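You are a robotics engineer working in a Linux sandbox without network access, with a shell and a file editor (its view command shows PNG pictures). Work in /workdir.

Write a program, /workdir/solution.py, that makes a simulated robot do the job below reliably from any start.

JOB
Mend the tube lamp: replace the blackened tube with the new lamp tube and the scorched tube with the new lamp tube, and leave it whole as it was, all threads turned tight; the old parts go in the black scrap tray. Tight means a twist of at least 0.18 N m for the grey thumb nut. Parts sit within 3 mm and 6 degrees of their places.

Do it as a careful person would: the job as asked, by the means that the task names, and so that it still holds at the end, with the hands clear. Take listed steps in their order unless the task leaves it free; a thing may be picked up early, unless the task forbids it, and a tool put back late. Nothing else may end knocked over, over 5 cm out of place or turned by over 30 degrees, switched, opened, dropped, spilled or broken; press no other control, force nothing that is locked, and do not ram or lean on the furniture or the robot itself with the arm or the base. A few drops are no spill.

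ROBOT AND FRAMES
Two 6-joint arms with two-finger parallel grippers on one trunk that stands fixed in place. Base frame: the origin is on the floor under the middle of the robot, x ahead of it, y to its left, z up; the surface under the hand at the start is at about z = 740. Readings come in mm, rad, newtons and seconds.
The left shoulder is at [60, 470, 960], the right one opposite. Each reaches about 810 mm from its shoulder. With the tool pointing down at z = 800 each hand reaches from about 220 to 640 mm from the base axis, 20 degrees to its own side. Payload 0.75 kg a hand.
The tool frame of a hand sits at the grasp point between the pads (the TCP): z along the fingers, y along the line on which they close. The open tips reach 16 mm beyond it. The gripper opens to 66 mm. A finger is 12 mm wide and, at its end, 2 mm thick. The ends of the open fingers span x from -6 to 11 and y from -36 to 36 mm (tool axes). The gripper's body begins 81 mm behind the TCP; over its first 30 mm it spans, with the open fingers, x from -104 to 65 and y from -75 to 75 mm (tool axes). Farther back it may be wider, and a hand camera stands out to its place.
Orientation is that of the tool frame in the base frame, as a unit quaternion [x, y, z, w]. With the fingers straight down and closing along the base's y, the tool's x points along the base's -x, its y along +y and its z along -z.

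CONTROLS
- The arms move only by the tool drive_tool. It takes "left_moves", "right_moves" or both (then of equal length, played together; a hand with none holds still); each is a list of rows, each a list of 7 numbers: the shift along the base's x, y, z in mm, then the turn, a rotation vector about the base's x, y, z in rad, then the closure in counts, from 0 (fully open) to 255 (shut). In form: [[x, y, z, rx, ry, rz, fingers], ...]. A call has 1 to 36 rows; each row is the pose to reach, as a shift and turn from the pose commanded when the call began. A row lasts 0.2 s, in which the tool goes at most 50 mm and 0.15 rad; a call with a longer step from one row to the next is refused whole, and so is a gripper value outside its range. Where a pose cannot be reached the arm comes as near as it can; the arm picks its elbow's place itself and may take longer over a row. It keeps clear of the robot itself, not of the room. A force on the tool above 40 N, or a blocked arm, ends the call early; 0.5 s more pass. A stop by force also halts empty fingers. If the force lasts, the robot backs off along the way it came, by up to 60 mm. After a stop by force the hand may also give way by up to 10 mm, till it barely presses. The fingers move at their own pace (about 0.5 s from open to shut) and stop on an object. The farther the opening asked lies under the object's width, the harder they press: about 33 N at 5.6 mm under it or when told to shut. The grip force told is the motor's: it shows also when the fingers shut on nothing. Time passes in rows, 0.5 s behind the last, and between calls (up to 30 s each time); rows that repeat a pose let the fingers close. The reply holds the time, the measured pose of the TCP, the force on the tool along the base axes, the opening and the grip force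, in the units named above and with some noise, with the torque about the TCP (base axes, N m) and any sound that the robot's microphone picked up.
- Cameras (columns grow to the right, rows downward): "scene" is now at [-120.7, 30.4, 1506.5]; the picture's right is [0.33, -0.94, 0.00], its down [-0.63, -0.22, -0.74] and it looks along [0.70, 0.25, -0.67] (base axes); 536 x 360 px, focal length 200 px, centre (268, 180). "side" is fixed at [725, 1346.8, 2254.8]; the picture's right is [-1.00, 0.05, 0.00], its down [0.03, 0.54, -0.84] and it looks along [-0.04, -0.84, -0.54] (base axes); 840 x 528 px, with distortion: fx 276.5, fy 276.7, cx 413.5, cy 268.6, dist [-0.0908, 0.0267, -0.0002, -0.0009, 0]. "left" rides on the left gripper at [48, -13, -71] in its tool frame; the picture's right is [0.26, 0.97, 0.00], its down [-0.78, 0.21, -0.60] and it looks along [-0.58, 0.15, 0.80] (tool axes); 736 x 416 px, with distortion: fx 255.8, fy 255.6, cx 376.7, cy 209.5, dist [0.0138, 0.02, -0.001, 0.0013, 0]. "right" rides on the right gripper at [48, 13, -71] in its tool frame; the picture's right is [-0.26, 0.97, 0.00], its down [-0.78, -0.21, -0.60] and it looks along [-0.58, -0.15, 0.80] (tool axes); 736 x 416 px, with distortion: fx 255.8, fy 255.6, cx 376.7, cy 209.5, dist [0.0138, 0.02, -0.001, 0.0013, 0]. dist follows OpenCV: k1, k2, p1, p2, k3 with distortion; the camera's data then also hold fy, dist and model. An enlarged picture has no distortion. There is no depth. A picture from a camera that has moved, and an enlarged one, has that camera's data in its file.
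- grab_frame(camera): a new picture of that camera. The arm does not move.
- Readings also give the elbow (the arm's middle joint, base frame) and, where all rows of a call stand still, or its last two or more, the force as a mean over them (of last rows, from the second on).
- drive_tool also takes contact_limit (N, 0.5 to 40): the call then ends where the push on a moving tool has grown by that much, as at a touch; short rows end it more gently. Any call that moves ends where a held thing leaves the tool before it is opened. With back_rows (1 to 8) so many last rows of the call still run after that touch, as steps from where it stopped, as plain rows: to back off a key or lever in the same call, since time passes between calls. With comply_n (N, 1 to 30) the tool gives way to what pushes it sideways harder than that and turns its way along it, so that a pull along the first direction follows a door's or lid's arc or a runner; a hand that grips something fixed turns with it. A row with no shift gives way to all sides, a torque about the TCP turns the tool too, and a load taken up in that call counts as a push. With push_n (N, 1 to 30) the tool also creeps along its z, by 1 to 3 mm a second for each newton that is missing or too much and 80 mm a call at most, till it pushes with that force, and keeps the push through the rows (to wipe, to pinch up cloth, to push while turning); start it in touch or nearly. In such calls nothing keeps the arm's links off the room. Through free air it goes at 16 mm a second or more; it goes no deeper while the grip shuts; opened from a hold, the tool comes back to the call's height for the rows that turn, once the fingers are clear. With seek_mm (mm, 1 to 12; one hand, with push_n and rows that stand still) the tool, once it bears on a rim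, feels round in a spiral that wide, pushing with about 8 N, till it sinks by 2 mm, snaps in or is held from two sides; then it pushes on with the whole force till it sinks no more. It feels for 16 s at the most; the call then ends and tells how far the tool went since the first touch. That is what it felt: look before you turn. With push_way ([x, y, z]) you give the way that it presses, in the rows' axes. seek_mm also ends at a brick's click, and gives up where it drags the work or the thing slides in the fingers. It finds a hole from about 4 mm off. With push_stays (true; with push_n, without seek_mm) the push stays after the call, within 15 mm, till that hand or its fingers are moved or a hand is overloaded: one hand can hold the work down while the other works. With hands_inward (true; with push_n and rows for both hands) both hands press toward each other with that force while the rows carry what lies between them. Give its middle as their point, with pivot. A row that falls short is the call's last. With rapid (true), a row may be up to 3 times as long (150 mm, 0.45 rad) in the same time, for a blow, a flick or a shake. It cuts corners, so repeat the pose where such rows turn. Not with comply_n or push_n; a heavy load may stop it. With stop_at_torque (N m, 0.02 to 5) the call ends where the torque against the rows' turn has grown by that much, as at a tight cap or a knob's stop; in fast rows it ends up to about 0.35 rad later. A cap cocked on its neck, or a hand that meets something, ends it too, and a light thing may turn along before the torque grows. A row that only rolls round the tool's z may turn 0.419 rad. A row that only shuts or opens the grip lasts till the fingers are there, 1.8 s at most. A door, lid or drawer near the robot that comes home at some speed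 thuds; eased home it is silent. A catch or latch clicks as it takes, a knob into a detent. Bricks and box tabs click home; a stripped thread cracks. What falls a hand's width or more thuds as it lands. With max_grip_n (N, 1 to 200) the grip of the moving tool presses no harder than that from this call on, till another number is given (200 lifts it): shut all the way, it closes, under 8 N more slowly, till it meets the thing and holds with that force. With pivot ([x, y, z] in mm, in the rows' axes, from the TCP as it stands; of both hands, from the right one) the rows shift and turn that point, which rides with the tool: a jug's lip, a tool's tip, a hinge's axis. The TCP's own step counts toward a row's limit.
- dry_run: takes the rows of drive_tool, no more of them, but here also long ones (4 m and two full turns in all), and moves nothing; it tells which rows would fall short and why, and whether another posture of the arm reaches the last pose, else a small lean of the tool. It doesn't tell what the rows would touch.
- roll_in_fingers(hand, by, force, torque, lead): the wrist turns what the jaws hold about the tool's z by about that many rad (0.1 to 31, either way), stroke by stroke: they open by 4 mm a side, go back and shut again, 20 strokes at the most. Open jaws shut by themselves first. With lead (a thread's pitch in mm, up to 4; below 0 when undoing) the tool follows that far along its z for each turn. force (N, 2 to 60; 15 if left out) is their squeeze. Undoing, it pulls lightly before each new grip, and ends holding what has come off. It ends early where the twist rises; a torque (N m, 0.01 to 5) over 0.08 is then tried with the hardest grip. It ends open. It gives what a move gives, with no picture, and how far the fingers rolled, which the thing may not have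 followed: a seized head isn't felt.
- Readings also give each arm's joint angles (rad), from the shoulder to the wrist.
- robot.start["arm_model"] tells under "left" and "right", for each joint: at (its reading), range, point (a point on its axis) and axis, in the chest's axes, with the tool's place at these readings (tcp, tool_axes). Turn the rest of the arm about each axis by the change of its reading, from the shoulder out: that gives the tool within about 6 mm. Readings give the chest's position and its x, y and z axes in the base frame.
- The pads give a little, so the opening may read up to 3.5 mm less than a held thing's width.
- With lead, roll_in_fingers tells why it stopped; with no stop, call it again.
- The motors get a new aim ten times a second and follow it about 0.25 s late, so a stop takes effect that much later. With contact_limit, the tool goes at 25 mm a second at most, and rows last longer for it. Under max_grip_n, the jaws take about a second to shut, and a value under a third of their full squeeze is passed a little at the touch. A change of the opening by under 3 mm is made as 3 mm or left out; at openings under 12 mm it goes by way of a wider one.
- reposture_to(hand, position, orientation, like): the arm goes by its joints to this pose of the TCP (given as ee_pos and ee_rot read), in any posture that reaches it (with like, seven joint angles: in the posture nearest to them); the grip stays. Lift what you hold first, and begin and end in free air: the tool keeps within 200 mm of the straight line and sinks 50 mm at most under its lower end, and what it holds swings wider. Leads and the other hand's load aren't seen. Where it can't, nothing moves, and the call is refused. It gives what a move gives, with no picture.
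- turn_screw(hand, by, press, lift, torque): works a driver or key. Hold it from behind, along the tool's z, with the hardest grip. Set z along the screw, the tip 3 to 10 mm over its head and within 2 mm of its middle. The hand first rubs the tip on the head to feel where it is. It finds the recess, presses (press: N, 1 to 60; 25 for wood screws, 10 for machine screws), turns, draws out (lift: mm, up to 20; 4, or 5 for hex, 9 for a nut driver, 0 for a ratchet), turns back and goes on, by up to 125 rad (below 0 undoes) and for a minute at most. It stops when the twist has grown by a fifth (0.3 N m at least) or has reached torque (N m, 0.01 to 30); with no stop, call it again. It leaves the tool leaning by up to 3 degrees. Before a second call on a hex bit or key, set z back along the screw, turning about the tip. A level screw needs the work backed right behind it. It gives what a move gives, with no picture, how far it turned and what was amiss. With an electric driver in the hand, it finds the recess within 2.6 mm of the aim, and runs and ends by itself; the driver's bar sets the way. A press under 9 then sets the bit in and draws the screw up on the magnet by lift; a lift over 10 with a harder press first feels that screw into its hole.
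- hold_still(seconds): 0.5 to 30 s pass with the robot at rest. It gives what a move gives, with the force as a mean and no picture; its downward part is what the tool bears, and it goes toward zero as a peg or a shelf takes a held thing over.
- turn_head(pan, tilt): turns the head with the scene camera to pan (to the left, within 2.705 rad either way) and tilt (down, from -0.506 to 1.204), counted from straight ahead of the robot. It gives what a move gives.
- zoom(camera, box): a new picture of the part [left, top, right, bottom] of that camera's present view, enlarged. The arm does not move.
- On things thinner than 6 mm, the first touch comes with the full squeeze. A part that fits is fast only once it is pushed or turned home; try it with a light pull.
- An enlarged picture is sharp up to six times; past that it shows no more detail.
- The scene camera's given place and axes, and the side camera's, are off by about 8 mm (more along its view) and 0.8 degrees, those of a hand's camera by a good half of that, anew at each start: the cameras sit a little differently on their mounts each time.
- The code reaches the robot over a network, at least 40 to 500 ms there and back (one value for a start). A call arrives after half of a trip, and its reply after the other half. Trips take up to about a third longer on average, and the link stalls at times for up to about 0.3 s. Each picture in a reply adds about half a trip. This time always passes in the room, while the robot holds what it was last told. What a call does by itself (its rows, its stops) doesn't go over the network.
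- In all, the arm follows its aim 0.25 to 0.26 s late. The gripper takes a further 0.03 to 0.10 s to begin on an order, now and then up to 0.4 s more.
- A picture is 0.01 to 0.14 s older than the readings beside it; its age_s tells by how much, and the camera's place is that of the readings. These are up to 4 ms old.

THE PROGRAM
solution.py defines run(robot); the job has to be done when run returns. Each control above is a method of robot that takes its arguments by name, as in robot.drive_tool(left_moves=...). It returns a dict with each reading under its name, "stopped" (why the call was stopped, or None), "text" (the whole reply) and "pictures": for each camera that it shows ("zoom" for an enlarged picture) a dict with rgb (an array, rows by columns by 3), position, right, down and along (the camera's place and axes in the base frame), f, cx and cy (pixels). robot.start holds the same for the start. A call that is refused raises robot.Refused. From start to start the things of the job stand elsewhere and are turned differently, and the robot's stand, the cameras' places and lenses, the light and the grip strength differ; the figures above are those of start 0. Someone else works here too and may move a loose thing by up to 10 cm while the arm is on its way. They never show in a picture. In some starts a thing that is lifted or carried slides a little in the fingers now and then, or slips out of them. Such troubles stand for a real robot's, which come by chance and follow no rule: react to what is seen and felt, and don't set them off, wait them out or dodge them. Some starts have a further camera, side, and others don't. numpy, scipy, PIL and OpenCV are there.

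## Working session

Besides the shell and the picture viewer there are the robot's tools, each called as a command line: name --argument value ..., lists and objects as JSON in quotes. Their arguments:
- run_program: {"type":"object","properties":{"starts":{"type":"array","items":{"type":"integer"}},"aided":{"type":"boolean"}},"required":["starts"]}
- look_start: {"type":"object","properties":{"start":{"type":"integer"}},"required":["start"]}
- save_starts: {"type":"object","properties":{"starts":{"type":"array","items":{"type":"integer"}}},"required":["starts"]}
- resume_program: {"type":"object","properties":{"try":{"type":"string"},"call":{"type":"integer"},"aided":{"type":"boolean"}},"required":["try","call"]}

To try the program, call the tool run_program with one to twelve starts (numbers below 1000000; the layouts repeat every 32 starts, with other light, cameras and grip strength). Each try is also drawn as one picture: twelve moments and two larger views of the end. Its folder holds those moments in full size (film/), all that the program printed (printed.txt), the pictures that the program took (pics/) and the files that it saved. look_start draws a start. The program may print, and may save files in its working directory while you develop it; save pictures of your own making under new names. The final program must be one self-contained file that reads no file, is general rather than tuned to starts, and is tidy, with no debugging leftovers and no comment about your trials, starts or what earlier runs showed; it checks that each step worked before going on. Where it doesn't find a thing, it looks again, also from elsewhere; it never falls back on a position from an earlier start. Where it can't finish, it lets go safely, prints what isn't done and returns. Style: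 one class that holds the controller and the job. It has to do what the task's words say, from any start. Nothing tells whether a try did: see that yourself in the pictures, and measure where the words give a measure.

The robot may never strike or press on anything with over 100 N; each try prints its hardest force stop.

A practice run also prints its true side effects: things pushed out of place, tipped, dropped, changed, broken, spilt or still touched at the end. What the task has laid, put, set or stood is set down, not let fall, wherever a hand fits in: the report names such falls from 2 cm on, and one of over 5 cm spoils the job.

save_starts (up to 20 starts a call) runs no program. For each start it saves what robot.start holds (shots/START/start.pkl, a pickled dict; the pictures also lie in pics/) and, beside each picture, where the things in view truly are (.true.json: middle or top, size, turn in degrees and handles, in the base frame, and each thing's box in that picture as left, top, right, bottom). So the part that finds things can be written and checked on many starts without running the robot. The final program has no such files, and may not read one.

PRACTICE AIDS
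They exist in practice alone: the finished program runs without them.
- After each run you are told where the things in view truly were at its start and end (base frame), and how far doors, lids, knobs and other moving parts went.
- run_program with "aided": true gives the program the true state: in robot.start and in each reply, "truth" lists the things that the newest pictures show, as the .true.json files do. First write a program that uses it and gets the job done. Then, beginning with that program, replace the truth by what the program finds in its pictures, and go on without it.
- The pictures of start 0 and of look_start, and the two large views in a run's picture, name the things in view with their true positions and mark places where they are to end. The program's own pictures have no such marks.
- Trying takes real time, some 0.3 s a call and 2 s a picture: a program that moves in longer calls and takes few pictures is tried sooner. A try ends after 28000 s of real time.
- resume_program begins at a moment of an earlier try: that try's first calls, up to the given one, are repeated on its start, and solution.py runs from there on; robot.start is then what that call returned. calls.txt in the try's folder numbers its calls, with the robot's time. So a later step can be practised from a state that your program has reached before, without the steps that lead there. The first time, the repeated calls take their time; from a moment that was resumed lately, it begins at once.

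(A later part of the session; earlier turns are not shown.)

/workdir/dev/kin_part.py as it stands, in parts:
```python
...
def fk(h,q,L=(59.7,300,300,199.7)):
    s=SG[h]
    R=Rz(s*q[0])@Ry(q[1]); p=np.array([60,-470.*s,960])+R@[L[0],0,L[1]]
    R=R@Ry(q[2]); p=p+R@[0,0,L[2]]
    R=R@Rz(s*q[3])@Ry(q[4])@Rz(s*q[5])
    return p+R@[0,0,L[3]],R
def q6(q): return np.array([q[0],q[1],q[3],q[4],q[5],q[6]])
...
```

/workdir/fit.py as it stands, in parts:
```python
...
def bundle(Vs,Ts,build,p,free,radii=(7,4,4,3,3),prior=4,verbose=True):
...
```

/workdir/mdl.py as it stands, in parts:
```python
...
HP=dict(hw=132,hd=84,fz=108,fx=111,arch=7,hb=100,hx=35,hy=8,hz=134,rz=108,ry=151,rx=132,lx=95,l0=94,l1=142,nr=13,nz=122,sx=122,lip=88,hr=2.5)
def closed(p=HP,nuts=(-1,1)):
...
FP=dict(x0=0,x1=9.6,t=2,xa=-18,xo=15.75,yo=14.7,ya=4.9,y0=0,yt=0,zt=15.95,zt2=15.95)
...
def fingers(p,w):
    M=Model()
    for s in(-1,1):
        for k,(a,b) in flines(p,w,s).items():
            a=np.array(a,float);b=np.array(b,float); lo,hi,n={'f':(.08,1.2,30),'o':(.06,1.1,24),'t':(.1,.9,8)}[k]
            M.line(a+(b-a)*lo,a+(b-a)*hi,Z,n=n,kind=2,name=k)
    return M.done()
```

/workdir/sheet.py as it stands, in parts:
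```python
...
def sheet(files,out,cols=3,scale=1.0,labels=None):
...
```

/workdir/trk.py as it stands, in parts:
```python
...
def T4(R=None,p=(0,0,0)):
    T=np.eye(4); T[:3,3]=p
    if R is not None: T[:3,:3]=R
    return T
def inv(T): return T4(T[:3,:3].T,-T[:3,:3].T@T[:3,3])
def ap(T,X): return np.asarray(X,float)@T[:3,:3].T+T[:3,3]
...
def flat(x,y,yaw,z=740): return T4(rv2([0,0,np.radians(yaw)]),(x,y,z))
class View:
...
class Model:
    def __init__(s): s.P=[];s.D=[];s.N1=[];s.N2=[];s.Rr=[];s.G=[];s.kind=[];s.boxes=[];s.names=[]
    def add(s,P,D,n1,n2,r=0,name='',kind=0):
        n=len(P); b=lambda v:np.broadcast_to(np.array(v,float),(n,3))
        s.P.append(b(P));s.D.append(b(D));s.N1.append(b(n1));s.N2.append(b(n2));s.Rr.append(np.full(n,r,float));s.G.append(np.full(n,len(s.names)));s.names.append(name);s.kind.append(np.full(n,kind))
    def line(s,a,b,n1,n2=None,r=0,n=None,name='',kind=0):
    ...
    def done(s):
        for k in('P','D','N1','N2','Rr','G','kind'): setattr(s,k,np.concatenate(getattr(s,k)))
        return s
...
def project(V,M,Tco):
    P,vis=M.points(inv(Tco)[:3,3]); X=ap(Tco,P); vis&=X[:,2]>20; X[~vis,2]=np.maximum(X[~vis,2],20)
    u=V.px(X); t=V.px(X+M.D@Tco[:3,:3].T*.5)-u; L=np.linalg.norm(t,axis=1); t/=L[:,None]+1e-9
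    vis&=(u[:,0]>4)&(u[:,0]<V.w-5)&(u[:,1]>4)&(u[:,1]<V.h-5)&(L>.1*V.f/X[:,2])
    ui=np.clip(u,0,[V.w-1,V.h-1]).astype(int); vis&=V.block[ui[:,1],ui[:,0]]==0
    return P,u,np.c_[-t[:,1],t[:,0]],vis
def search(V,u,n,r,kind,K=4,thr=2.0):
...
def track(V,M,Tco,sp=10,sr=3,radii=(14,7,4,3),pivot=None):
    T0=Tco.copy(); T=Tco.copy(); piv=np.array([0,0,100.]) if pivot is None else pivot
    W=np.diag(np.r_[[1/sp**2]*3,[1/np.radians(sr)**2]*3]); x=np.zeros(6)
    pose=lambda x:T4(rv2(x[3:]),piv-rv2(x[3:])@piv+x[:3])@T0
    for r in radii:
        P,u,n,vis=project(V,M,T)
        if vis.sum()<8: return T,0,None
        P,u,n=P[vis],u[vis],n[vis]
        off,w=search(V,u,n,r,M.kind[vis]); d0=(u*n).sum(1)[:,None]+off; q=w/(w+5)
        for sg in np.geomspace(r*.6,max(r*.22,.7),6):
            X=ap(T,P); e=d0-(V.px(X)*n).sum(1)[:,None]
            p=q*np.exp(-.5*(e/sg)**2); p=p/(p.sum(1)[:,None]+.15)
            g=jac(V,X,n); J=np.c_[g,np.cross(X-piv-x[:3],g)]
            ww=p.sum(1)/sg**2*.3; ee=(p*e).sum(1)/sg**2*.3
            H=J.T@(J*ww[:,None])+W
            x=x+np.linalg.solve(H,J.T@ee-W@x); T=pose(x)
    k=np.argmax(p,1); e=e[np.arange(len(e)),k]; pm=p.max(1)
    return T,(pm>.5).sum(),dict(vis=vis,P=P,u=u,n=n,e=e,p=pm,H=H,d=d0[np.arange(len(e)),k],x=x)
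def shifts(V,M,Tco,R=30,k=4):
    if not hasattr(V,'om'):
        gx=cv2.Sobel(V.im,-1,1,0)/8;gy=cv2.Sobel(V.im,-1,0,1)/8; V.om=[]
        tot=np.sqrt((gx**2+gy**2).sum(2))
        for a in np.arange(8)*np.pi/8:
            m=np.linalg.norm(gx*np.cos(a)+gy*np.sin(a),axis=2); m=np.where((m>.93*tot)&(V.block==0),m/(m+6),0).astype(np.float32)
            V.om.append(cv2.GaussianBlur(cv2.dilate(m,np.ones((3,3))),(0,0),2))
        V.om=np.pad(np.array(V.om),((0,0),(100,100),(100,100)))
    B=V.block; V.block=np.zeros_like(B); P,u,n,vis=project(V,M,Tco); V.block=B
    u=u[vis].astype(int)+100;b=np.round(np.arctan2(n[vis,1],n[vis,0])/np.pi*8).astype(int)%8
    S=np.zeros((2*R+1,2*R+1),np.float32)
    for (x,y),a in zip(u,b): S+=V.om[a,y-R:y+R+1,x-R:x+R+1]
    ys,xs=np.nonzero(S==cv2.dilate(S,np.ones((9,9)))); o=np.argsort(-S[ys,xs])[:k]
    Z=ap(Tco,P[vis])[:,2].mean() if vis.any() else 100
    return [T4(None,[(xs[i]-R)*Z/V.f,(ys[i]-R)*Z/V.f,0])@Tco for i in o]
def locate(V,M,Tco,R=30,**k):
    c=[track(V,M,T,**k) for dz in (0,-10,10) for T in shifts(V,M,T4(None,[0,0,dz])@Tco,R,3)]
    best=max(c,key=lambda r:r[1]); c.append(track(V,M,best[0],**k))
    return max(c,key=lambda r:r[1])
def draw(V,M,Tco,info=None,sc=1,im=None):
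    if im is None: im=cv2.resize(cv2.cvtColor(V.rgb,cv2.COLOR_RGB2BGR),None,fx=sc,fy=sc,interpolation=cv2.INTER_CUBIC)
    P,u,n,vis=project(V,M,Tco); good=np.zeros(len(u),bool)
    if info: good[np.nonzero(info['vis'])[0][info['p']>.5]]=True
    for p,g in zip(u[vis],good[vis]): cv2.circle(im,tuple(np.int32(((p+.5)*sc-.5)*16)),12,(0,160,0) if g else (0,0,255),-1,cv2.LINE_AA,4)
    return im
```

```bash
cd /workdir; python3 - <<'E'
s=open('trk.py').read()
s=s.replace("s.kind=[];s.boxes","s.kind=[];s.S=[];s.boxes").replace("s.kind.append(np.full(n,kind))","s.kind.append(np.full(n,kind));s.S.append(np.full(n,np.linalg.norm(np.diff(s.P[-1],axis=0),axis=1).mean()))").replace("'G','kind')","'G','kind','S')")
s=s.replace("    return P,u,np.c_[-t[:,1],t[:,0]],vis","    M.wt=np.minimum(1,L*2*M.S/5)\n    return P,u,np.c_[-t[:,1],t[:,0]],vis")
s=s.replace("P,u,n=P[vis],u[vis],n[vis]","P,u,n,wt=P[vis],u[vis],n[vis],M.wt[vis]")
s=s.replace("ww=p.sum(1)/sg**2*.3; ee=(p*e).sum(1)/sg**2*.3","ww=p.sum(1)/sg**2*.3*wt; ee=(p*e).sum(1)/sg**2*.3*wt")
s=s.replace("return T,(pm>.5).sum(),dict(","return T,((pm*1.5-.5)*wt).sum()-x@W@x*.5,dict(frac=(wt*(pm>.5)).sum()/wt.sum(),")
s=s.replace("for (x,y),a in zip(u,b): S+=V.om[a,y-R:y+R+1,x-R:x+R+1]","for (x,y),a,w in zip(u,b,M.wt[vis]): S+=w*V.om[a,y-R:y+R+1,x-R:x+R+1]")
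s+='''
def mask_fingers(V,Tct,w):
    for s in(-1,1):
        h=w/2; pts=np.array([[-1,s*(h-1),17],[10.5,s*(h-1),17],[10.5,s*(h+3),17],[24,s*(h+28),-40],[30,s*(h+30),-62],[-29,s*(h+6),-58],[-29,s*(h+30),-58]])
        X=ap(Tct,pts); X[:,2]=np.maximum(X[:,2],3); u=X[:,:2]/X[:,2:]*V.ff+V.c
        m=np.zeros_like(V.block); cv2.fillConvexPoly(m,cv2.convexHull(np.int32(u)),1); V.block|=m
def fit_fingers(V,M,T0):
    B=V.block; V.block=np.zeros_like(B)
    r=locate(V,M,T0,R=25,sp=4,sr=.6,pivot=np.zeros(3)); V.block=B
    if hasattr(V,'om'): del V.om
    return r
'''
open('trk.py','w').write(s)
E
cat > t4.py <<'E'
from mdl import *; from fit import *; from sheet import sheet; from kin import *; import pickle,sys
from scipy.optimize import least_squares
np.set_printoptions(precision=1,suppress=True,linewidth=160)
HP.update(hd=83.6,fx=110,arch=8,hb=96,hx=36,hy=8,rz=107,ry=150,rx=131,lx=98,l0=97.5,l1=142,nr=12.6,lip=87.5,hr=3)
LAMP={1:(379.3,65,-87.3),13:(387.6,25,-79.3),10:(409.5,84,-94.45)}
def load(st,h,tags=('lamp',)):
    L=[l for l in pickle.load(open(f'runs/014_start{st}/log.pkl','rb')) if l['hand']==h]
    Ts=[]
    for l in L:
        l['V']=View(l['pic']); l['q']=q6(l['read'][h+'_joint angles']); l['T']=T4(Rot.from_quat(l['read'][h+'_ee_rot']).as_matrix(),l['read'][h+'_ee_pos'])
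    nom=inv(L[0]['V'].T)@L[0]['T']
    for l in L[:8]:
        T,n,i=fit_fingers(l['V'],fingers(FP,66),nom); Ts.append((n,T))
    print('finger fits',np.std([inv(T)[:3,3] for n,T in Ts],0),[int(n) for n,T in Ts])
    Tct=max(Ts,key=lambda r:r[0])[1]
    for l in L: mask_fingers(l['V'],Tct,66)
    return [l for l in L if l['tag'] in tags],Tct
def true_tool(h,l,x):
    p0,R0=fk(h,l['q']); p,R=fk(h,l['q']+x[:6]); return T4(R,p)@inv(T4(R0,p0))@l['T']
if __name__=='__main__':
  ALL=[];ims=[]
  for st in LAMP:
    for h in('left','right'):
        L,Tct=load(st,h); W=flat(*LAMP[st]); x=np.zeros(6); M=closed()
        for it in range(2):
            for l in L:
                l['Tco'],l['n'],l['i']=locate(l['V'],M,Tct@inv(true_tool(h,l,x))@W,R=45 if it==0 else 12); l['Tt']=W@inv(l['Tco'])@Tct
            G=[l for l in L if l['i'] and l['i']['frac']>.6]
            def res(x):
                return np.array([np.r_[(l['Tt'][:3,3]-(T:=true_tool(h,l,x))[:3,3]),cv2.Rodrigues(l['Tt'][:3,:3]@T[:3,:3].T)[0].ravel()*200] for l in G])
            x=least_squares(lambda x:res(x).ravel(),x,loss='cauchy',f_scale=3).x
        r=res(x); print(st,h,len(G),'/',len(L),'dq deg',np.degrees(x),'res mad pos',np.median(abs(r[:,:3]),0)*1.48,'rot',np.degrees(np.median(abs(r[:,3:]),0)*1.48/200))
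        ALL+=[dict(st=st,h=h,V=l['V'],Tco=l['Tco'],q=l['q'],T=l['T'],Tct=Tct,W=W,read=l['read']) for l in G]
  p,Ts=bundle([a['V'] for a in ALL],[a['Tco'] for a in ALL],[closed]*len(ALL),HP,[k for k in HP if k not in('sx','fz')],radii=(7,5,4,3,3))
  M=closed(p)
  for a,T in zip(ALL,Ts): a['Tco']=T
  sheet([draw(a['V'],M,a['Tco'],track(a['V'],M,a['Tco'])[2]) for a in ALL[::13][:6]],'v/a.png',3,.9)
  for a in ALL: del a['V']
  pickle.dump(ALL,open('kin_data.pkl','wb'))
E
time python3 t4.py
```

```text
finger fits [0.  0.1 0.1] [75, 78, 75, 76, 78, 81, 81, 79]
1 left 16 / 16 dq deg [ 3.   0.6 -0.2 -6.5 -2.3  0.7] res mad pos [1.4 1.4 0.3] rot [0.3 0.3 0.1]
finger fits [0.7 1.8 2.3] [72, 76, 80, 80, 79, 80, 80, 80]
1 right 12 / 12 dq deg [-0.6 -0.4  0.5  1.9 -0.8  2.9] res mad pos [0.8 0.7 0.5] rot [0.1 0.1 0.1]
finger fits [0.  0.1 0.1] [74, 78, 77, 79, 78, 78, 76, 82]
13 left 16 / 16 dq deg [-2.4  0.7 -1.4  4.   3.  -0.7] res mad pos [0.5 1.8 0.8] rot [0.3 0.3 0.1]
finger fits [0.8 1.7 2.5] [77, 78, 78, 80, 80, 80, 80, 80]
13 right 12 / 12 dq deg [-0.9  0.5 -0.7  1.6  1.4 -1.3] res mad pos [1.1 1.  0.4] rot [0.1 0.2 0.1]
finger fits [0.1 0.1 0.1] [70, 76, 77, 78, 74, 76, 79, 79]
10 left 15 / 16 dq deg [ 0.2  0.9 -1.3 -1.7  1.1 -2.2] res mad pos [1.7 2.1 1.3] rot [0.2 0.3 0.2]
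finger fits [0.1 0.1 0.1] [79, 76, 76, 83, 83, 83, 83, 83]
10 right 12 / 12 dq deg [-0.6 -0.   0.1  1.6  0.1 -1. ] res mad pos [0.5 1.1 0.7] rot [0.1 0.2 0.1]
rms 0.29881752628557884 n 14216.458735104545 hw=132.6(0.0) hd=84.0(0.0) fx=110.3(0.0) arch=7.8(0.1) hb=88.9(0.7) hx=39.8(0.1) hy=9.1(0.1) hz=136.8(1.1) rz=108.5(0.1) ry=149.8(0.1) rx=131.3(0.1) lx=100.4(0.1) l0=96.6(0.1) l1=141.9(0.1) nr=12.6(0.0) nz=121.8(0.1) lip=89.6(0.2) hr=8.8(2.1)
real	0m47.497s
user	0m45.741s
sys	0m1.951s
```

View /workdir/v/a.png

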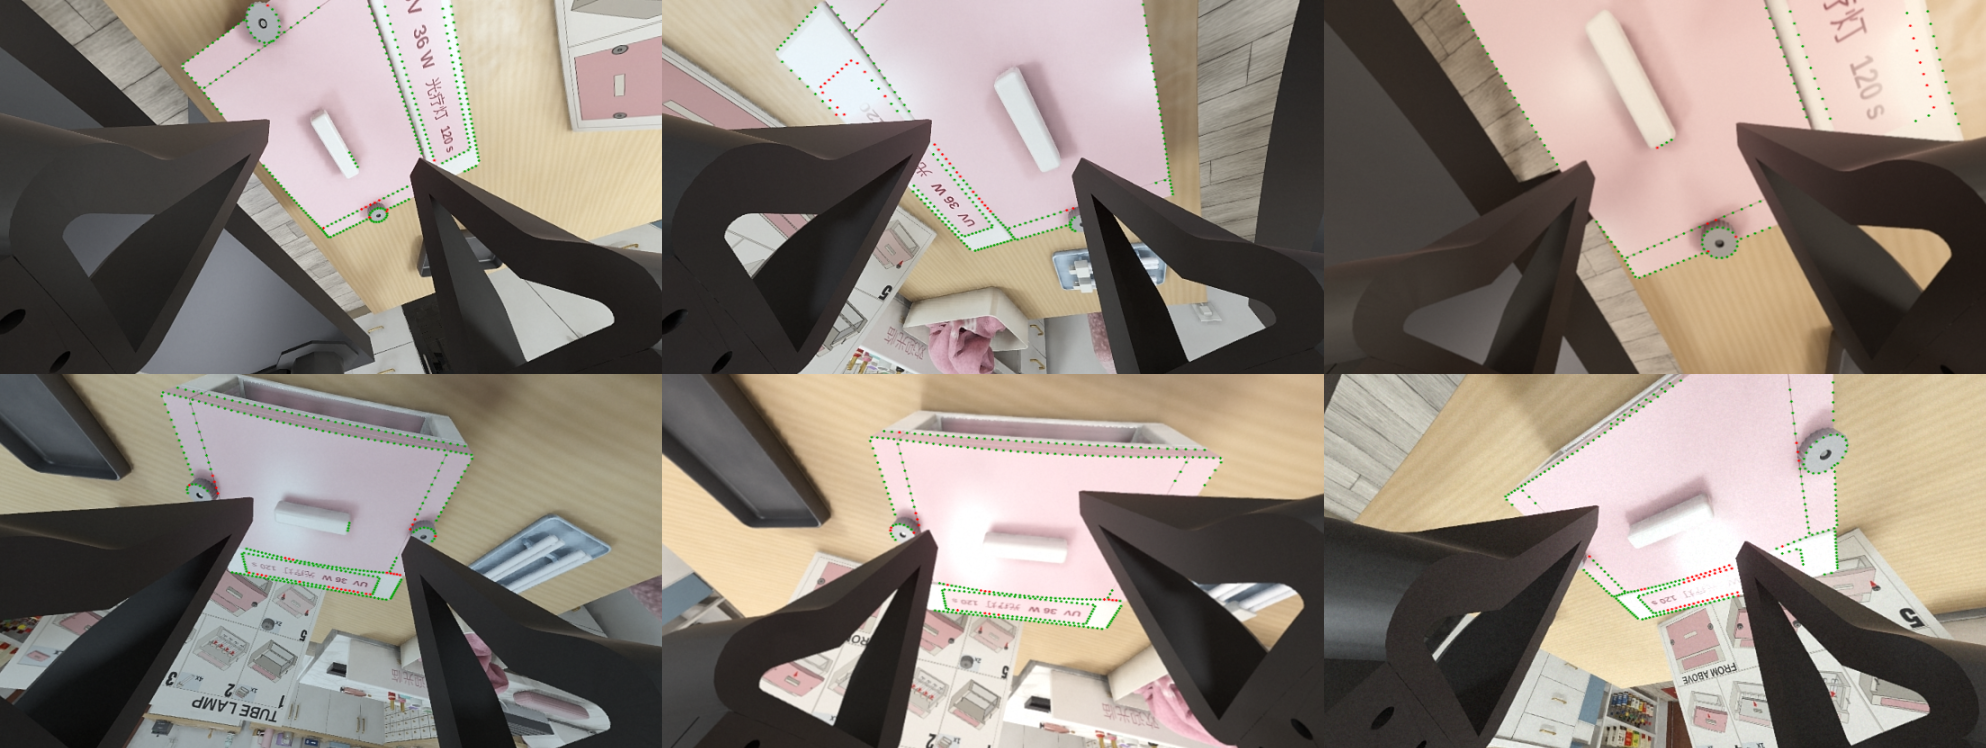

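```bash
cd /workdir && ls . dev runs && cat dev/lib0.py dev/kin_part.py
```

```text
.:
dev
fit.py
geo.py
kin.py
kin_data.pkl
mdl.py
pics
runs
sheet.py
shots
solution.py
start0
summ.py
t1.py
t2.py
t3.py
t4.py
trk.py
truth.py
v

dev:
e1.py
e2.py
e3.py
e4.py
e5.py
e6.py
e7.py
kin_part.py
lib0.py

runs:
002_start1
004_start1
005_start1
006_start1
007_start1
008_start1
009_start1
010_start1
011_start1
012_start1
013_start1
014_start1
014_start10
014_start13
import numpy as np, time, pickle, cv2
from scipy.spatial.transform import Rotation as Rot
np.set_printoptions(precision=2,suppress=True,linewidth=160)
R0=np.diag([-1.,1,-1])
def rz(a): return Rot.from_euler('z',a,degrees=True).as_matrix()
def ry(a): return Rot.from_euler('y',a,degrees=True).as_matrix()
def rx(a): return Rot.from_euler('x',a,degrees=True).as_matrix()
def tool(yaw,tilt=0,roll=0): return rz(yaw)@ry(-tilt)@rx(roll)@R0
def counts(w): return float(np.clip((66-w)/66*255,0,255))
class B:
    def __init__(s,robot):
        s.r=robot; s.last=robot.start; s.grip={'left':0,'right':0}; s.log=[]; s.truth=robot.start.get('truth'); s.n=0
    def call(s,name,**k):
        r=getattr(s.r,name)(**k); s.n+=1
        if 'left_ee_pos' in r: s.last=r
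        if r.get('truth'): s.truth=r['truth']
        return r
    def pose(s,h):
        return np.array(s.last[h+'_ee_pos']),Rot.from_quat(s.last[h+'_ee_rot']).as_matrix()
    def show(s,h,tag=''):
        l=s.last;p,R=s.pose(h)
        print(f"[{s.n}] {tag} t={l['time_s']} p={p} rv={np.degrees(Rot.from_matrix(R@R0.T).as_rotvec())} F={l[h+'_wrist_force']} T={l[h+'_torque']} w={l[h+'_gripper_width']} f={l[h+'_finger_force']} stop={l['stopped']}")
    def rel(s,h,d,rv=(0,0,0),grip=None,step=30,rstep=.12,hold=0,**k):
        d=np.array(d,float);rv=np.array(rv,float)
        if grip is not None: s.grip[h]=grip
        n=int(max(1,np.ceil(np.linalg.norm(d)/step),np.ceil(np.linalg.norm(rv)/rstep)))
        n=min(n,36-hold)
        rows=[[*(d*(i+1)/n),*(rv*(i+1)/n),s.grip[h]] for i in range(n)]
        rows+=rows[-1:]*hold
        return s.call('drive_tool',**{h+'_moves':[[float(x) for x in r] for r in rows]},**k)
    def go(s,h,p,R,grip=None,fix=0,**k):
        for i in range(1+fix):
            p0,Rr=s.pose(h)
            r=s.rel(h,np.array(p)-p0,Rot.from_matrix(R@Rr.T).as_rotvec(),grip,**k)
        return r
    def pic(s,h,box=None,tag=''):
        r=s.call('grab_frame',camera=h) if box is None else s.call('zoom',camera=h,box=[int(b) for b in box])
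        P=r['pictures'][h if box is None else 'zoom']
        s.log.append(dict(n=s.n,hand=h,box=box,tag=tag,pic=P,read={k:v for k,v in s.last.items() if k not in('pictures','text','truth','arm_model')},truth=s.truth))
        return P
    def save(s,name='log.pkl'): pickle.dump(s.log,open(name,'wb'))
    def thing(s,name): return [t for t in s.truth if t['name']==name and 'centre' in t]
def camRt(P):
    R=np.array([P['right'],P['down'],P['along']]).T
    u,_,v=np.linalg.svd(R); return u@v,np.array(P['position'],float)
def Kd(P):
    return np.array([[P['f'],0,P['cx']],[0,P.get('fy',P['f']),P['cy']],[0,0,1]]),np.array(P.get('dist',np.zeros(5)),float)
def proj(P,X):
    R,t=camRt(P); K,d=Kd(P)
    return cv2.projectPoints((np.asarray(X,float).reshape(-1,3)-t)@R,np.zeros(3),np.zeros(3),K,d)[0].reshape(-1,2)
def hit(P,uv,z):
    R,t=camRt(P); K,d=Kd(P)
    n=cv2.undistortPoints(np.array([[uv]],float),K,d).ravel(); r=R@np.r_[n,1]
    return t+r*(z-t[2])/r[2]
def nutpix(P,X):
    u=proj(P,X)[0]; im=P['rgb'].astype(float); g=im.mean(2)
    m=((im.max(2)-im.min(2))<16)&(g>85)&(g<205)
    m=cv2.morphologyEx(m.astype(np.uint8),cv2.MORPH_OPEN,np.ones((5,5)))
    n,lab,st,ce=cv2.connectedComponentsWithStats(m)
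    c=[(np.linalg.norm(ce[i]-u),i) for i in range(1,n) if st[i,4]>400 and st[i,2]<110 and st[i,3]<110]
    i=min(c)[1]; print('nut blob',ce[i],st[i],'pred',u); return ce[i]
def Rz(a): c,s=np.cos(a),np.sin(a); return np.array([[c,-s,0],[s,c,0],[0,0,1.]])
def Ry(a): c,s=np.cos(a),np.sin(a); return np.array([[c,0,s],[0,1.,0],[-s,0,c]])
SG={'left':-1,'right':1}
def fk(h,q,L=(59.7,300,300,199.7)):
    s=SG[h]
    R=Rz(s*q[0])@Ry(q[1]); p=np.array([60,-470.*s,960])+R@[L[0],0,L[1]]
    R=R@Ry(q[2]); p=p+R@[0,0,L[2]]
    R=R@Rz(s*q[3])@Ry(q[4])@Rz(s*q[5])
    return p+R@[0,0,L[3]],R
def q6(q): return np.array([q[0],q[1],q[3],q[4],q[5],q[6]])
def ik(h,p,R):
    s=SG[h]; w=np.array(p)-R[:,2]*199.7-[60,-470.*s,960]
    az=np.arctan2(w[1],w[0]); r=np.hypot(w[0],w[1]); d=np.linalg.norm(w); a=np.hypot(59.7,300); o=np.arctan2(59.7,300)
    e=np.arccos((d*d-a*a-300**2)/(2*a*300)); u=np.arctan2(r,w[2])-np.arctan2(300*np.sin(e),a+300*np.cos(e))
    M=(Rz(az)@Ry(u+e)).T@R
    return np.array([s*az,u-o,e+o,s*np.arctan2(M[1,2],M[0,2]),np.arccos(M[2,2]),s*np.arctan2(M[2,1],-M[2,0])])
```

```bash
cd /workdir && cat trk.py mdl.py fit.py
```

```text
import numpy as np,cv2
from scipy.spatial.transform import Rotation as Rot
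def T4(R=None,p=(0,0,0)):
    T=np.eye(4); T[:3,3]=p
    if R is not None: T[:3,:3]=R
    return T
def inv(T): return T4(T[:3,:3].T,-T[:3,:3].T@T[:3,3])
def ap(T,X): return np.asarray(X,float)@T[:3,:3].T+T[:3,3]
def rv2(v): return cv2.Rodrigues(np.asarray(v,float))[0]
def flat(x,y,yaw,z=740): return T4(rv2([0,0,np.radians(yaw)]),(x,y,z))
class View:
    def __init__(s,P):
        R=np.array([P['right'],P['down'],P['along']]).T; u,_,v=np.linalg.svd(R)
        s.T=T4(u@v,P['position']); s.f=P['f']; s.c=np.array([P['cx'],P['cy']])
        im=P['rgb']
        s.k=np.array(P.get('dist',np.zeros(5)),float); s.ff=np.array([P['f'],P.get('fy',P['f'])])
        s.c=s.c-OFF
        s.rgb=im; s.im=cv2.GaussianBlur(im.astype(np.float32),(0,0),.8); s.h,s.w=im.shape[:2]
        dark=(s.im.max(2)<80).astype(np.uint8)
        dark=cv2.morphologyEx(dark,cv2.MORPH_OPEN,np.ones((9,9),np.uint8))
        s.block=cv2.dilate(dark,np.ones((9,9),np.uint8))
    def px(s,Xc):
        x=Xc[...,0]/Xc[...,2];y=Xc[...,1]/Xc[...,2];r=np.minimum(x*x+y*y,4);k=s.k;a=1+r*(k[0]+r*k[1])
        return np.stack([x*a+2*k[2]*x*y+k[3]*(r+2*x*x),y*a+k[2]*(r+2*y*y)+2*k[3]*x*y],-1)*s.ff+s.c
    def ray(s,u):
        K=np.array([[s.ff[0],0,s.c[0]],[0,s.ff[1],s.c[1]],[0,0,1]])
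        n=cv2.undistortPointsIter(np.array(u,float).reshape(-1,1,2),K,s.k,None,None,(3,30,1e-6)).reshape(-1,2)
        return np.c_[n,np.ones(len(n))]
OFF=0.5
class Model:
    def __init__(s): s.P=[];s.D=[];s.N1=[];s.N2=[];s.Rr=[];s.G=[];s.kind=[];s.S=[];s.boxes=[];s.names=[]
    def add(s,P,D,n1,n2,r=0,name='',kind=0):
        n=len(P); b=lambda v:np.broadcast_to(np.array(v,float),(n,3))
        s.P.append(b(P));s.D.append(b(D));s.N1.append(b(n1));s.N2.append(b(n2));s.Rr.append(np.full(n,r,float));s.G.append(np.full(n,len(s.names)));s.names.append(name);s.kind.append(np.full(n,kind));s.S.append(np.full(n,np.linalg.norm(np.diff(s.P[-1],axis=0),axis=1).mean()))
    def line(s,a,b,n1,n2=None,r=0,n=None,name='',kind=0):
        a=np.array(a,float);b=np.array(b,float);L=np.linalg.norm(b-a); n=n or max(3,int(round(L/5)))
        t=(np.arange(n)+.5)/n; s.add(a+t[:,None]*(b-a),(b-a)/L,n1,n1 if n2 is None else n2,r,name,kind)
    def box(s,lo,hi): s.boxes.append((np.array(lo,float),np.array(hi,float)))
    def done(s):
        for k in('P','D','N1','N2','Rr','G','kind','S'): setattr(s,k,np.concatenate(getattr(s,k)))
        return s
    def points(s,eye):
        v=eye-s.P; v/=np.linalg.norm(v,axis=1)[:,None]
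        a=(v*s.N1).sum(1); b=(v*s.N2).sum(1)
        vis=np.maximum(a,b)>.08
        n=np.cross(v,s.D); n/=np.linalg.norm(n,axis=1)[:,None]+1e-9
        n*=np.where(((s.N1+s.N2)*n).sum(1)<0,-1,1)[:,None]
        rnd=s.Rr>0
        vis=np.where(rnd,(np.minimum(a,b)<.1)&(np.maximum(a,b)>-.1),vis)
        vis=np.where(s.kind==2,True,vis)
        n=np.where((s.kind==2)[:,None],np.cross(v,s.D)/np.linalg.norm(np.cross(v,s.D),axis=1)[:,None],n)
        P=s.P+n*s.Rr[:,None]
        return P,vis&~hidden(P,eye,s.boxes)
def hidden(P,eye,boxes):
    h=np.zeros(len(P),bool); d=eye-P; d=np.where(abs(d)<1e-6,1e-6,d); L=np.linalg.norm(d,axis=1)
    for lo,hi in boxes:
        t0=(lo+.7-P)/d;t1=(hi-.7-P)/d
        a=np.minimum(t0,t1).max(1);b=np.maximum(t0,t1).min(1)
        h|=(b>np.maximum(a,0))&(a<1)&(b*L>1.5)
    return h
def project(V,M,Tco):
    P,vis=M.points(inv(Tco)[:3,3]); X=ap(Tco,P); vis&=X[:,2]>20; X[~vis,2]=np.maximum(X[~vis,2],20)
    u=V.px(X); t=V.px(X+M.D@Tco[:3,:3].T*.5)-u; L=np.linalg.norm(t,axis=1); t/=L[:,None]+1e-9
    vis&=(u[:,0]>4)&(u[:,0]<V.w-5)&(u[:,1]>4)&(u[:,1]<V.h-5)&(L>.1*V.f/X[:,2])
    ui=np.clip(u,0,[V.w-1,V.h-1]).astype(int); vis&=V.block[ui[:,1],ui[:,0]]==0
    M.wt=np.minimum(1,L*2*M.S/5)
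    return P,u,np.c_[-t[:,1],t[:,0]],vis
def search(V,u,n,r,kind,K=4,thr=2.0):
    k=np.arange(-r-2,r+3); t=np.c_[n[:,1],-n[:,0]]
    g=(u[:,None]+k[None,:,None]*n[:,None]).astype(np.float32); t=t.astype(np.float32)[:,None]
    S=sum(cv2.remap(V.im,g+j*t,None,cv2.INTER_LINEAR,borderMode=cv2.BORDER_REPLICATE) for j in(-3,-1.5,0,1.5,3))/5
    blk=cv2.remap(V.block,g,None,cv2.INTER_NEAREST,borderValue=1)[:,2:-2]
    m=np.linalg.norm(S[:,2:]-S[:,:-2],axis=2)/2
    G=S.mean(2); Gp=np.pad(G,((0,0),(1,1)),'edge'); ridge=np.minimum(Gp[:,4:],Gp[:,:-4])-G[:,1:-1]
    m=np.where((kind==1)[:,None],ridge,m)
    a,b,c=m[:,:-2],m[:,1:-1],m[:,2:]
    pk=np.where((b>=a)&(b>c)&(b>thr)&(blk==0),b,0)
    off=k[2:-2]+.5*(a-c)/np.minimum(a-2*b+c,-1e-6)
    i=np.argsort(-pk,axis=1)[:,:K]; w=np.take_along_axis(pk,i,1)
    return np.take_along_axis(off,i,1),w
def jac(V,X,n):
    return ((V.px(X+.1*np.eye(3)[:,None])-V.px(X))*n).sum(2).T/.1
def track(V,M,Tco,sp=10,sr=3,radii=(14,7,4,3),pivot=None):
    T0=Tco.copy(); T=Tco.copy(); piv=np.array([0,0,100.]) if pivot is None else pivot
    W=np.diag(np.r_[[1/sp**2]*3,[1/np.radians(sr)**2]*3]); x=np.zeros(6)
    pose=lambda x:T4(rv2(x[3:]),piv-rv2(x[3:])@piv+x[:3])@T0
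    for r in radii:
        P,u,n,vis=project(V,M,T)
        if vis.sum()<8: return T,0,None
        P,u,n,wt=P[vis],u[vis],n[vis],M.wt[vis]
        off,w=search(V,u,n,r,M.kind[vis]); d0=(u*n).sum(1)[:,None]+off; q=w/(w+5)
        for sg in np.geomspace(r*.6,max(r*.22,.7),6):
            X=ap(T,P); e=d0-(V.px(X)*n).sum(1)[:,None]
            p=q*np.exp(-.5*(e/sg)**2); p=p/(p.sum(1)[:,None]+.15)
            g=jac(V,X,n); J=np.c_[g,np.cross(X-piv-x[:3],g)]
            ww=p.sum(1)/sg**2*.3*wt; ee=(p*e).sum(1)/sg**2*.3*wt
            H=J.T@(J*ww[:,None])+W
            x=x+np.linalg.solve(H,J.T@ee-W@x); T=pose(x)
    k=np.argmax(p,1); e=e[np.arange(len(e)),k]; pm=p.max(1)
    return T,((pm*1.5-.5)*wt).sum()-x@W@x*.5,dict(frac=(wt*(pm>.5)).sum()/wt.sum(),vis=vis,P=P,u=u,n=n,e=e,p=pm,H=H,d=d0[np.arange(len(e)),k],x=x)
def shifts(V,M,Tco,R=30,k=4):
    if not hasattr(V,'om'):
        gx=cv2.Sobel(V.im,-1,1,0)/8;gy=cv2.Sobel(V.im,-1,0,1)/8; V.om=[]
        tot=np.sqrt((gx**2+gy**2).sum(2))
        for a in np.arange(8)*np.pi/8:
            m=np.linalg.norm(gx*np.cos(a)+gy*np.sin(a),axis=2); m=np.where((m>.93*tot)&(V.block==0),m/(m+6),0).astype(np.float32)
            V.om.append(cv2.GaussianBlur(cv2.dilate(m,np.ones((3,3))),(0,0),2))
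        V.om=np.pad(np.array(V.om),((0,0),(100,100),(100,100)))
    B=V.block; V.block=np.zeros_like(B); P,u,n,vis=project(V,M,Tco); V.block=B
    u=u[vis].astype(int)+100;b=np.round(np.arctan2(n[vis,1],n[vis,0])/np.pi*8).astype(int)%8
    S=np.zeros((2*R+1,2*R+1),np.float32)
    for (x,y),a,w in zip(u,b,M.wt[vis]): S+=w*V.om[a,y-R:y+R+1,x-R:x+R+1]
    ys,xs=np.nonzero(S==cv2.dilate(S,np.ones((9,9)))); o=np.argsort(-S[ys,xs])[:k]
    Z=ap(Tco,P[vis])[:,2].mean() if vis.any() else 100
    return [T4(None,[(xs[i]-R)*Z/V.f,(ys[i]-R)*Z/V.f,0])@Tco for i in o]
def locate(V,M,Tco,R=30,**k):
    c=[track(V,M,T,**k) for dz in (0,-10,10) for T in shifts(V,M,T4(None,[0,0,dz])@Tco,R,3)]
    best=max(c,key=lambda r:r[1]); c.append(track(V,M,best[0],**k))
    return max(c,key=lambda r:r[1])
def draw(V,M,Tco,info=None,sc=1,im=None):
    if im is None: im=cv2.resize(cv2.cvtColor(V.rgb,cv2.COLOR_RGB2BGR),None,fx=sc,fy=sc,interpolation=cv2.INTER_CUBIC)
    P,u,n,vis=project(V,M,Tco); good=np.zeros(len(u),bool)
    if info: good[np.nonzero(info['vis'])[0][info['p']>.5]]=True
    for p,g in zip(u[vis],good[vis]): cv2.circle(im,tuple(np.int32(((p+.5)*sc-.5)*16)),12,(0,160,0) if g else (0,0,255),-1,cv2.LINE_AA,4)
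    return im

def mask_fingers(V,Tct,w):
    for s in(-1,1):
        h=w/2; pts=np.array([[-1,s*(h-1),17],[10.5,s*(h-1),17],[10.5,s*(h+3),17],[24,s*(h+28),-40],[30,s*(h+30),-62],[-29,s*(h+6),-58],[-29,s*(h+30),-58]])
        X=ap(Tct,pts); X[:,2]=np.maximum(X[:,2],3); u=X[:,:2]/X[:,2:]*V.ff+V.c
        m=np.zeros_like(V.block); cv2.fillConvexPoly(m,cv2.convexHull(np.int32(u)),1); V.block|=m
def fit_fingers(V,M,T0):
    B=V.block; V.block=np.zeros_like(B)
    r=locate(V,M,T0,R=25,sp=4,sr=.6,pivot=np.zeros(3)); V.block=B
    if hasattr(V,'om'): del V.om
    return r
from trk import *
X,Y,Z=np.eye(3)
HP=dict(hw=132,hd=84,fz=108,fx=111,arch=7,hb=100,hx=35,hy=8,hz=134,rz=108,ry=151,rx=132,lx=95,l0=94,l1=142,nr=13,nz=122,sx=122,lip=88,hr=2.5)
def closed(p=HP,nuts=(-1,1)):
    M=Model(); g=type('g',(),p)
    for s in(-1,1):
        M.line([s*g.hw,-g.hd,g.fz],[s*g.hw,g.hd,g.fz],Z,s*X,n=30,name='hside')
        M.line([s*g.hw,-g.hd,g.hb],[s*g.hw,g.hd,g.hb],s*X,n=20,name='hsideb')
        M.line([s*g.fx,-g.hd,g.fz],[s*g.fx,g.hd,g.fz],Z,n=24,name='seam',kind=1)
        for t in(-1,1): M.line([s*g.fx,t*g.hd,g.fz],[s*g.hw,t*g.hd,g.fz],Z,t*Y,n=5,name='fl')
        M.line([s*(g.rx-2),g.hd+3,g.rz-2],[s*(g.rx-2),g.ry-3,g.rz-2],Z,s*X,r=2,n=12,name='rside')
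        M.line([s*g.lx,g.l0,g.rz],[s*g.lx,g.l1,g.rz],Z,n=8,name='lab')
        M.line([-g.hx+3,s*(g.hy-g.hr),g.hz-g.hr],[g.hx-3,s*(g.hy-g.hr),g.hz-g.hr],Z,s*Y,r=g.hr,n=14,name='handle')
        M.line([s*(g.hx-g.hr),-g.hy+2,g.hz-g.hr],[s*(g.hx-g.hr),g.hy-2,g.hz-g.hr],Z,s*X,r=g.hr,n=4,name='handlee')
        x=np.linspace(-.97,.97,40); M.add(np.c_[x*g.fx,0*x+s*g.hd,g.fz+g.arch*(1-x*x)],X,Z,s*Y,name='arch')
        if s in nuts:
            a=np.arange(20)*np.pi/10; c=np.c_[np.cos(a),np.sin(a),0*a]
            M.add(c*g.nr+[s*g.sx,0,g.nz],np.cross(Z,c),Z,Z,name='nut'); M.box([s*g.sx-11,-11,g.fz],[s*g.sx+11,11,g.nz])
    M.line([-g.hw,-g.hd,g.lip],[g.hw,-g.hd,g.lip],-Y,n=40,name='lip')
    for y in(g.l0,g.l1): M.line([-g.lx,y,g.rz],[g.lx,y,g.rz],Z,n=30,name='lab')
    M.line([-g.rx+3,g.ry-2,g.rz-2],[g.rx-3,g.ry-2,g.rz-2],Z,Y,r=2,n=40,name='rear')
    M.box([-g.hw,-g.hd,0],[g.hw,g.ry,min(g.fz,g.rz)]); M.box([-g.hx,-g.hy,110],[g.hx,g.hy,g.hz-1]); M.box([-70,-g.hd,100],[70,g.hd,g.fz+g.arch*.7])
    return M.done()
FP=dict(x0=0,x1=9.6,t=2,xa=-18,xo=15.75,yo=14.7,ya=4.9,y0=0,yt=0,zt=15.95,zt2=15.95)
def flines(g,w,s):
    h=w/2
    return dict(f=([g['x0'],s*(h+g['y0']),16],[g['xa'],s*(h+g['ya']),-34]),o=([g['x1'],s*(h+g['t']),16],[g['xo'],s*(h+g['yo']),-14]),t=([.5,s*(h+g['yt']),g['zt']],[9,s*(h+g['yt']),g['zt2']]))
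def fingers(p,w):
    M=Model()
    for s in(-1,1):
        for k,(a,b) in flines(p,w,s).items():
            a=np.array(a,float);b=np.array(b,float); lo,hi,n={'f':(.08,1.2,30),'o':(.06,1.1,24),'t':(.1,.9,8)}[k]
            M.line(a+(b-a)*lo,a+(b-a)*hi,Z,n=n,kind=2,name=k)
    return M.done()
from trk import *
from scipy.optimize import least_squares
from scipy.sparse import lil_matrix
def bundle(Vs,Ts,build,p,free,radii=(7,4,4,3,3),prior=4,verbose=True):
    p=dict(p); p0=dict(p); Ts=list(Ts)
    for r in radii:
        Ms=[b(p) for b in build]; nf=len(free); Hs=np.eye(nf)/prior**2; gs=np.array([(p0[k]-p[k])/prior**2 for k in free]); cache={}
        tot=0;cnt=0
        for j,V in enumerate(Vs):
            rr=int(round(r*max(1,(V.f/256)**.6)))
            T,n,i=track(V,Ms[j],Ts[j],radii=(rr,rr),sp=30,sr=10); Ts[j]=T
            if i is None: continue
            vis=i['vis']; X=ap(T,i['P']); g=jac(V,X,i['n']); Jp=np.c_[g,np.cross(X-[0,0,100],g)]
            eye=inv(T)[:3,3]; Jt=[]
            for k in free:
                key=(build[j],k)
                if key not in cache: q=dict(p); q[k]+=.1; cache[key]=build[j](q)
                Jt.append((((cache[key].points(eye)[0][vis]-i['P'])/.1@T[:3,:3].T)*g).sum(1))
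            Jt=np.array(Jt).T; Jt[abs(Jt)>20*V.f/256]=0
            e=i['d']-(V.px(X)*i['n']).sum(1); w=i['p']/(1+(e/(rr*.4))**2)
            A=Jp.T@(Jp*w[:,None])+np.eye(6)*1e-3; Bm=Jp.T@(Jt*w[:,None])
            Hs+=Jt.T@(Jt*w[:,None])-Bm.T@np.linalg.solve(A,Bm); gs+=Jt.T@(w*e)-Bm.T@np.linalg.solve(A,Jp.T@(w*e))
            tot+=(w*e*e).sum();cnt+=w.sum()
        d=np.linalg.solve(Hs,gs)
        for k,v in zip(free,d): p[k]+=v
    sd=np.sqrt(np.diag(np.linalg.inv(Hs)))
    if verbose: print('rms',np.sqrt(tot/cnt),'n',cnt,' '.join(f'{k}={p[k]:.1f}({s:.1f})' for k,s in zip(free,sd)))
    return p,Ts
```

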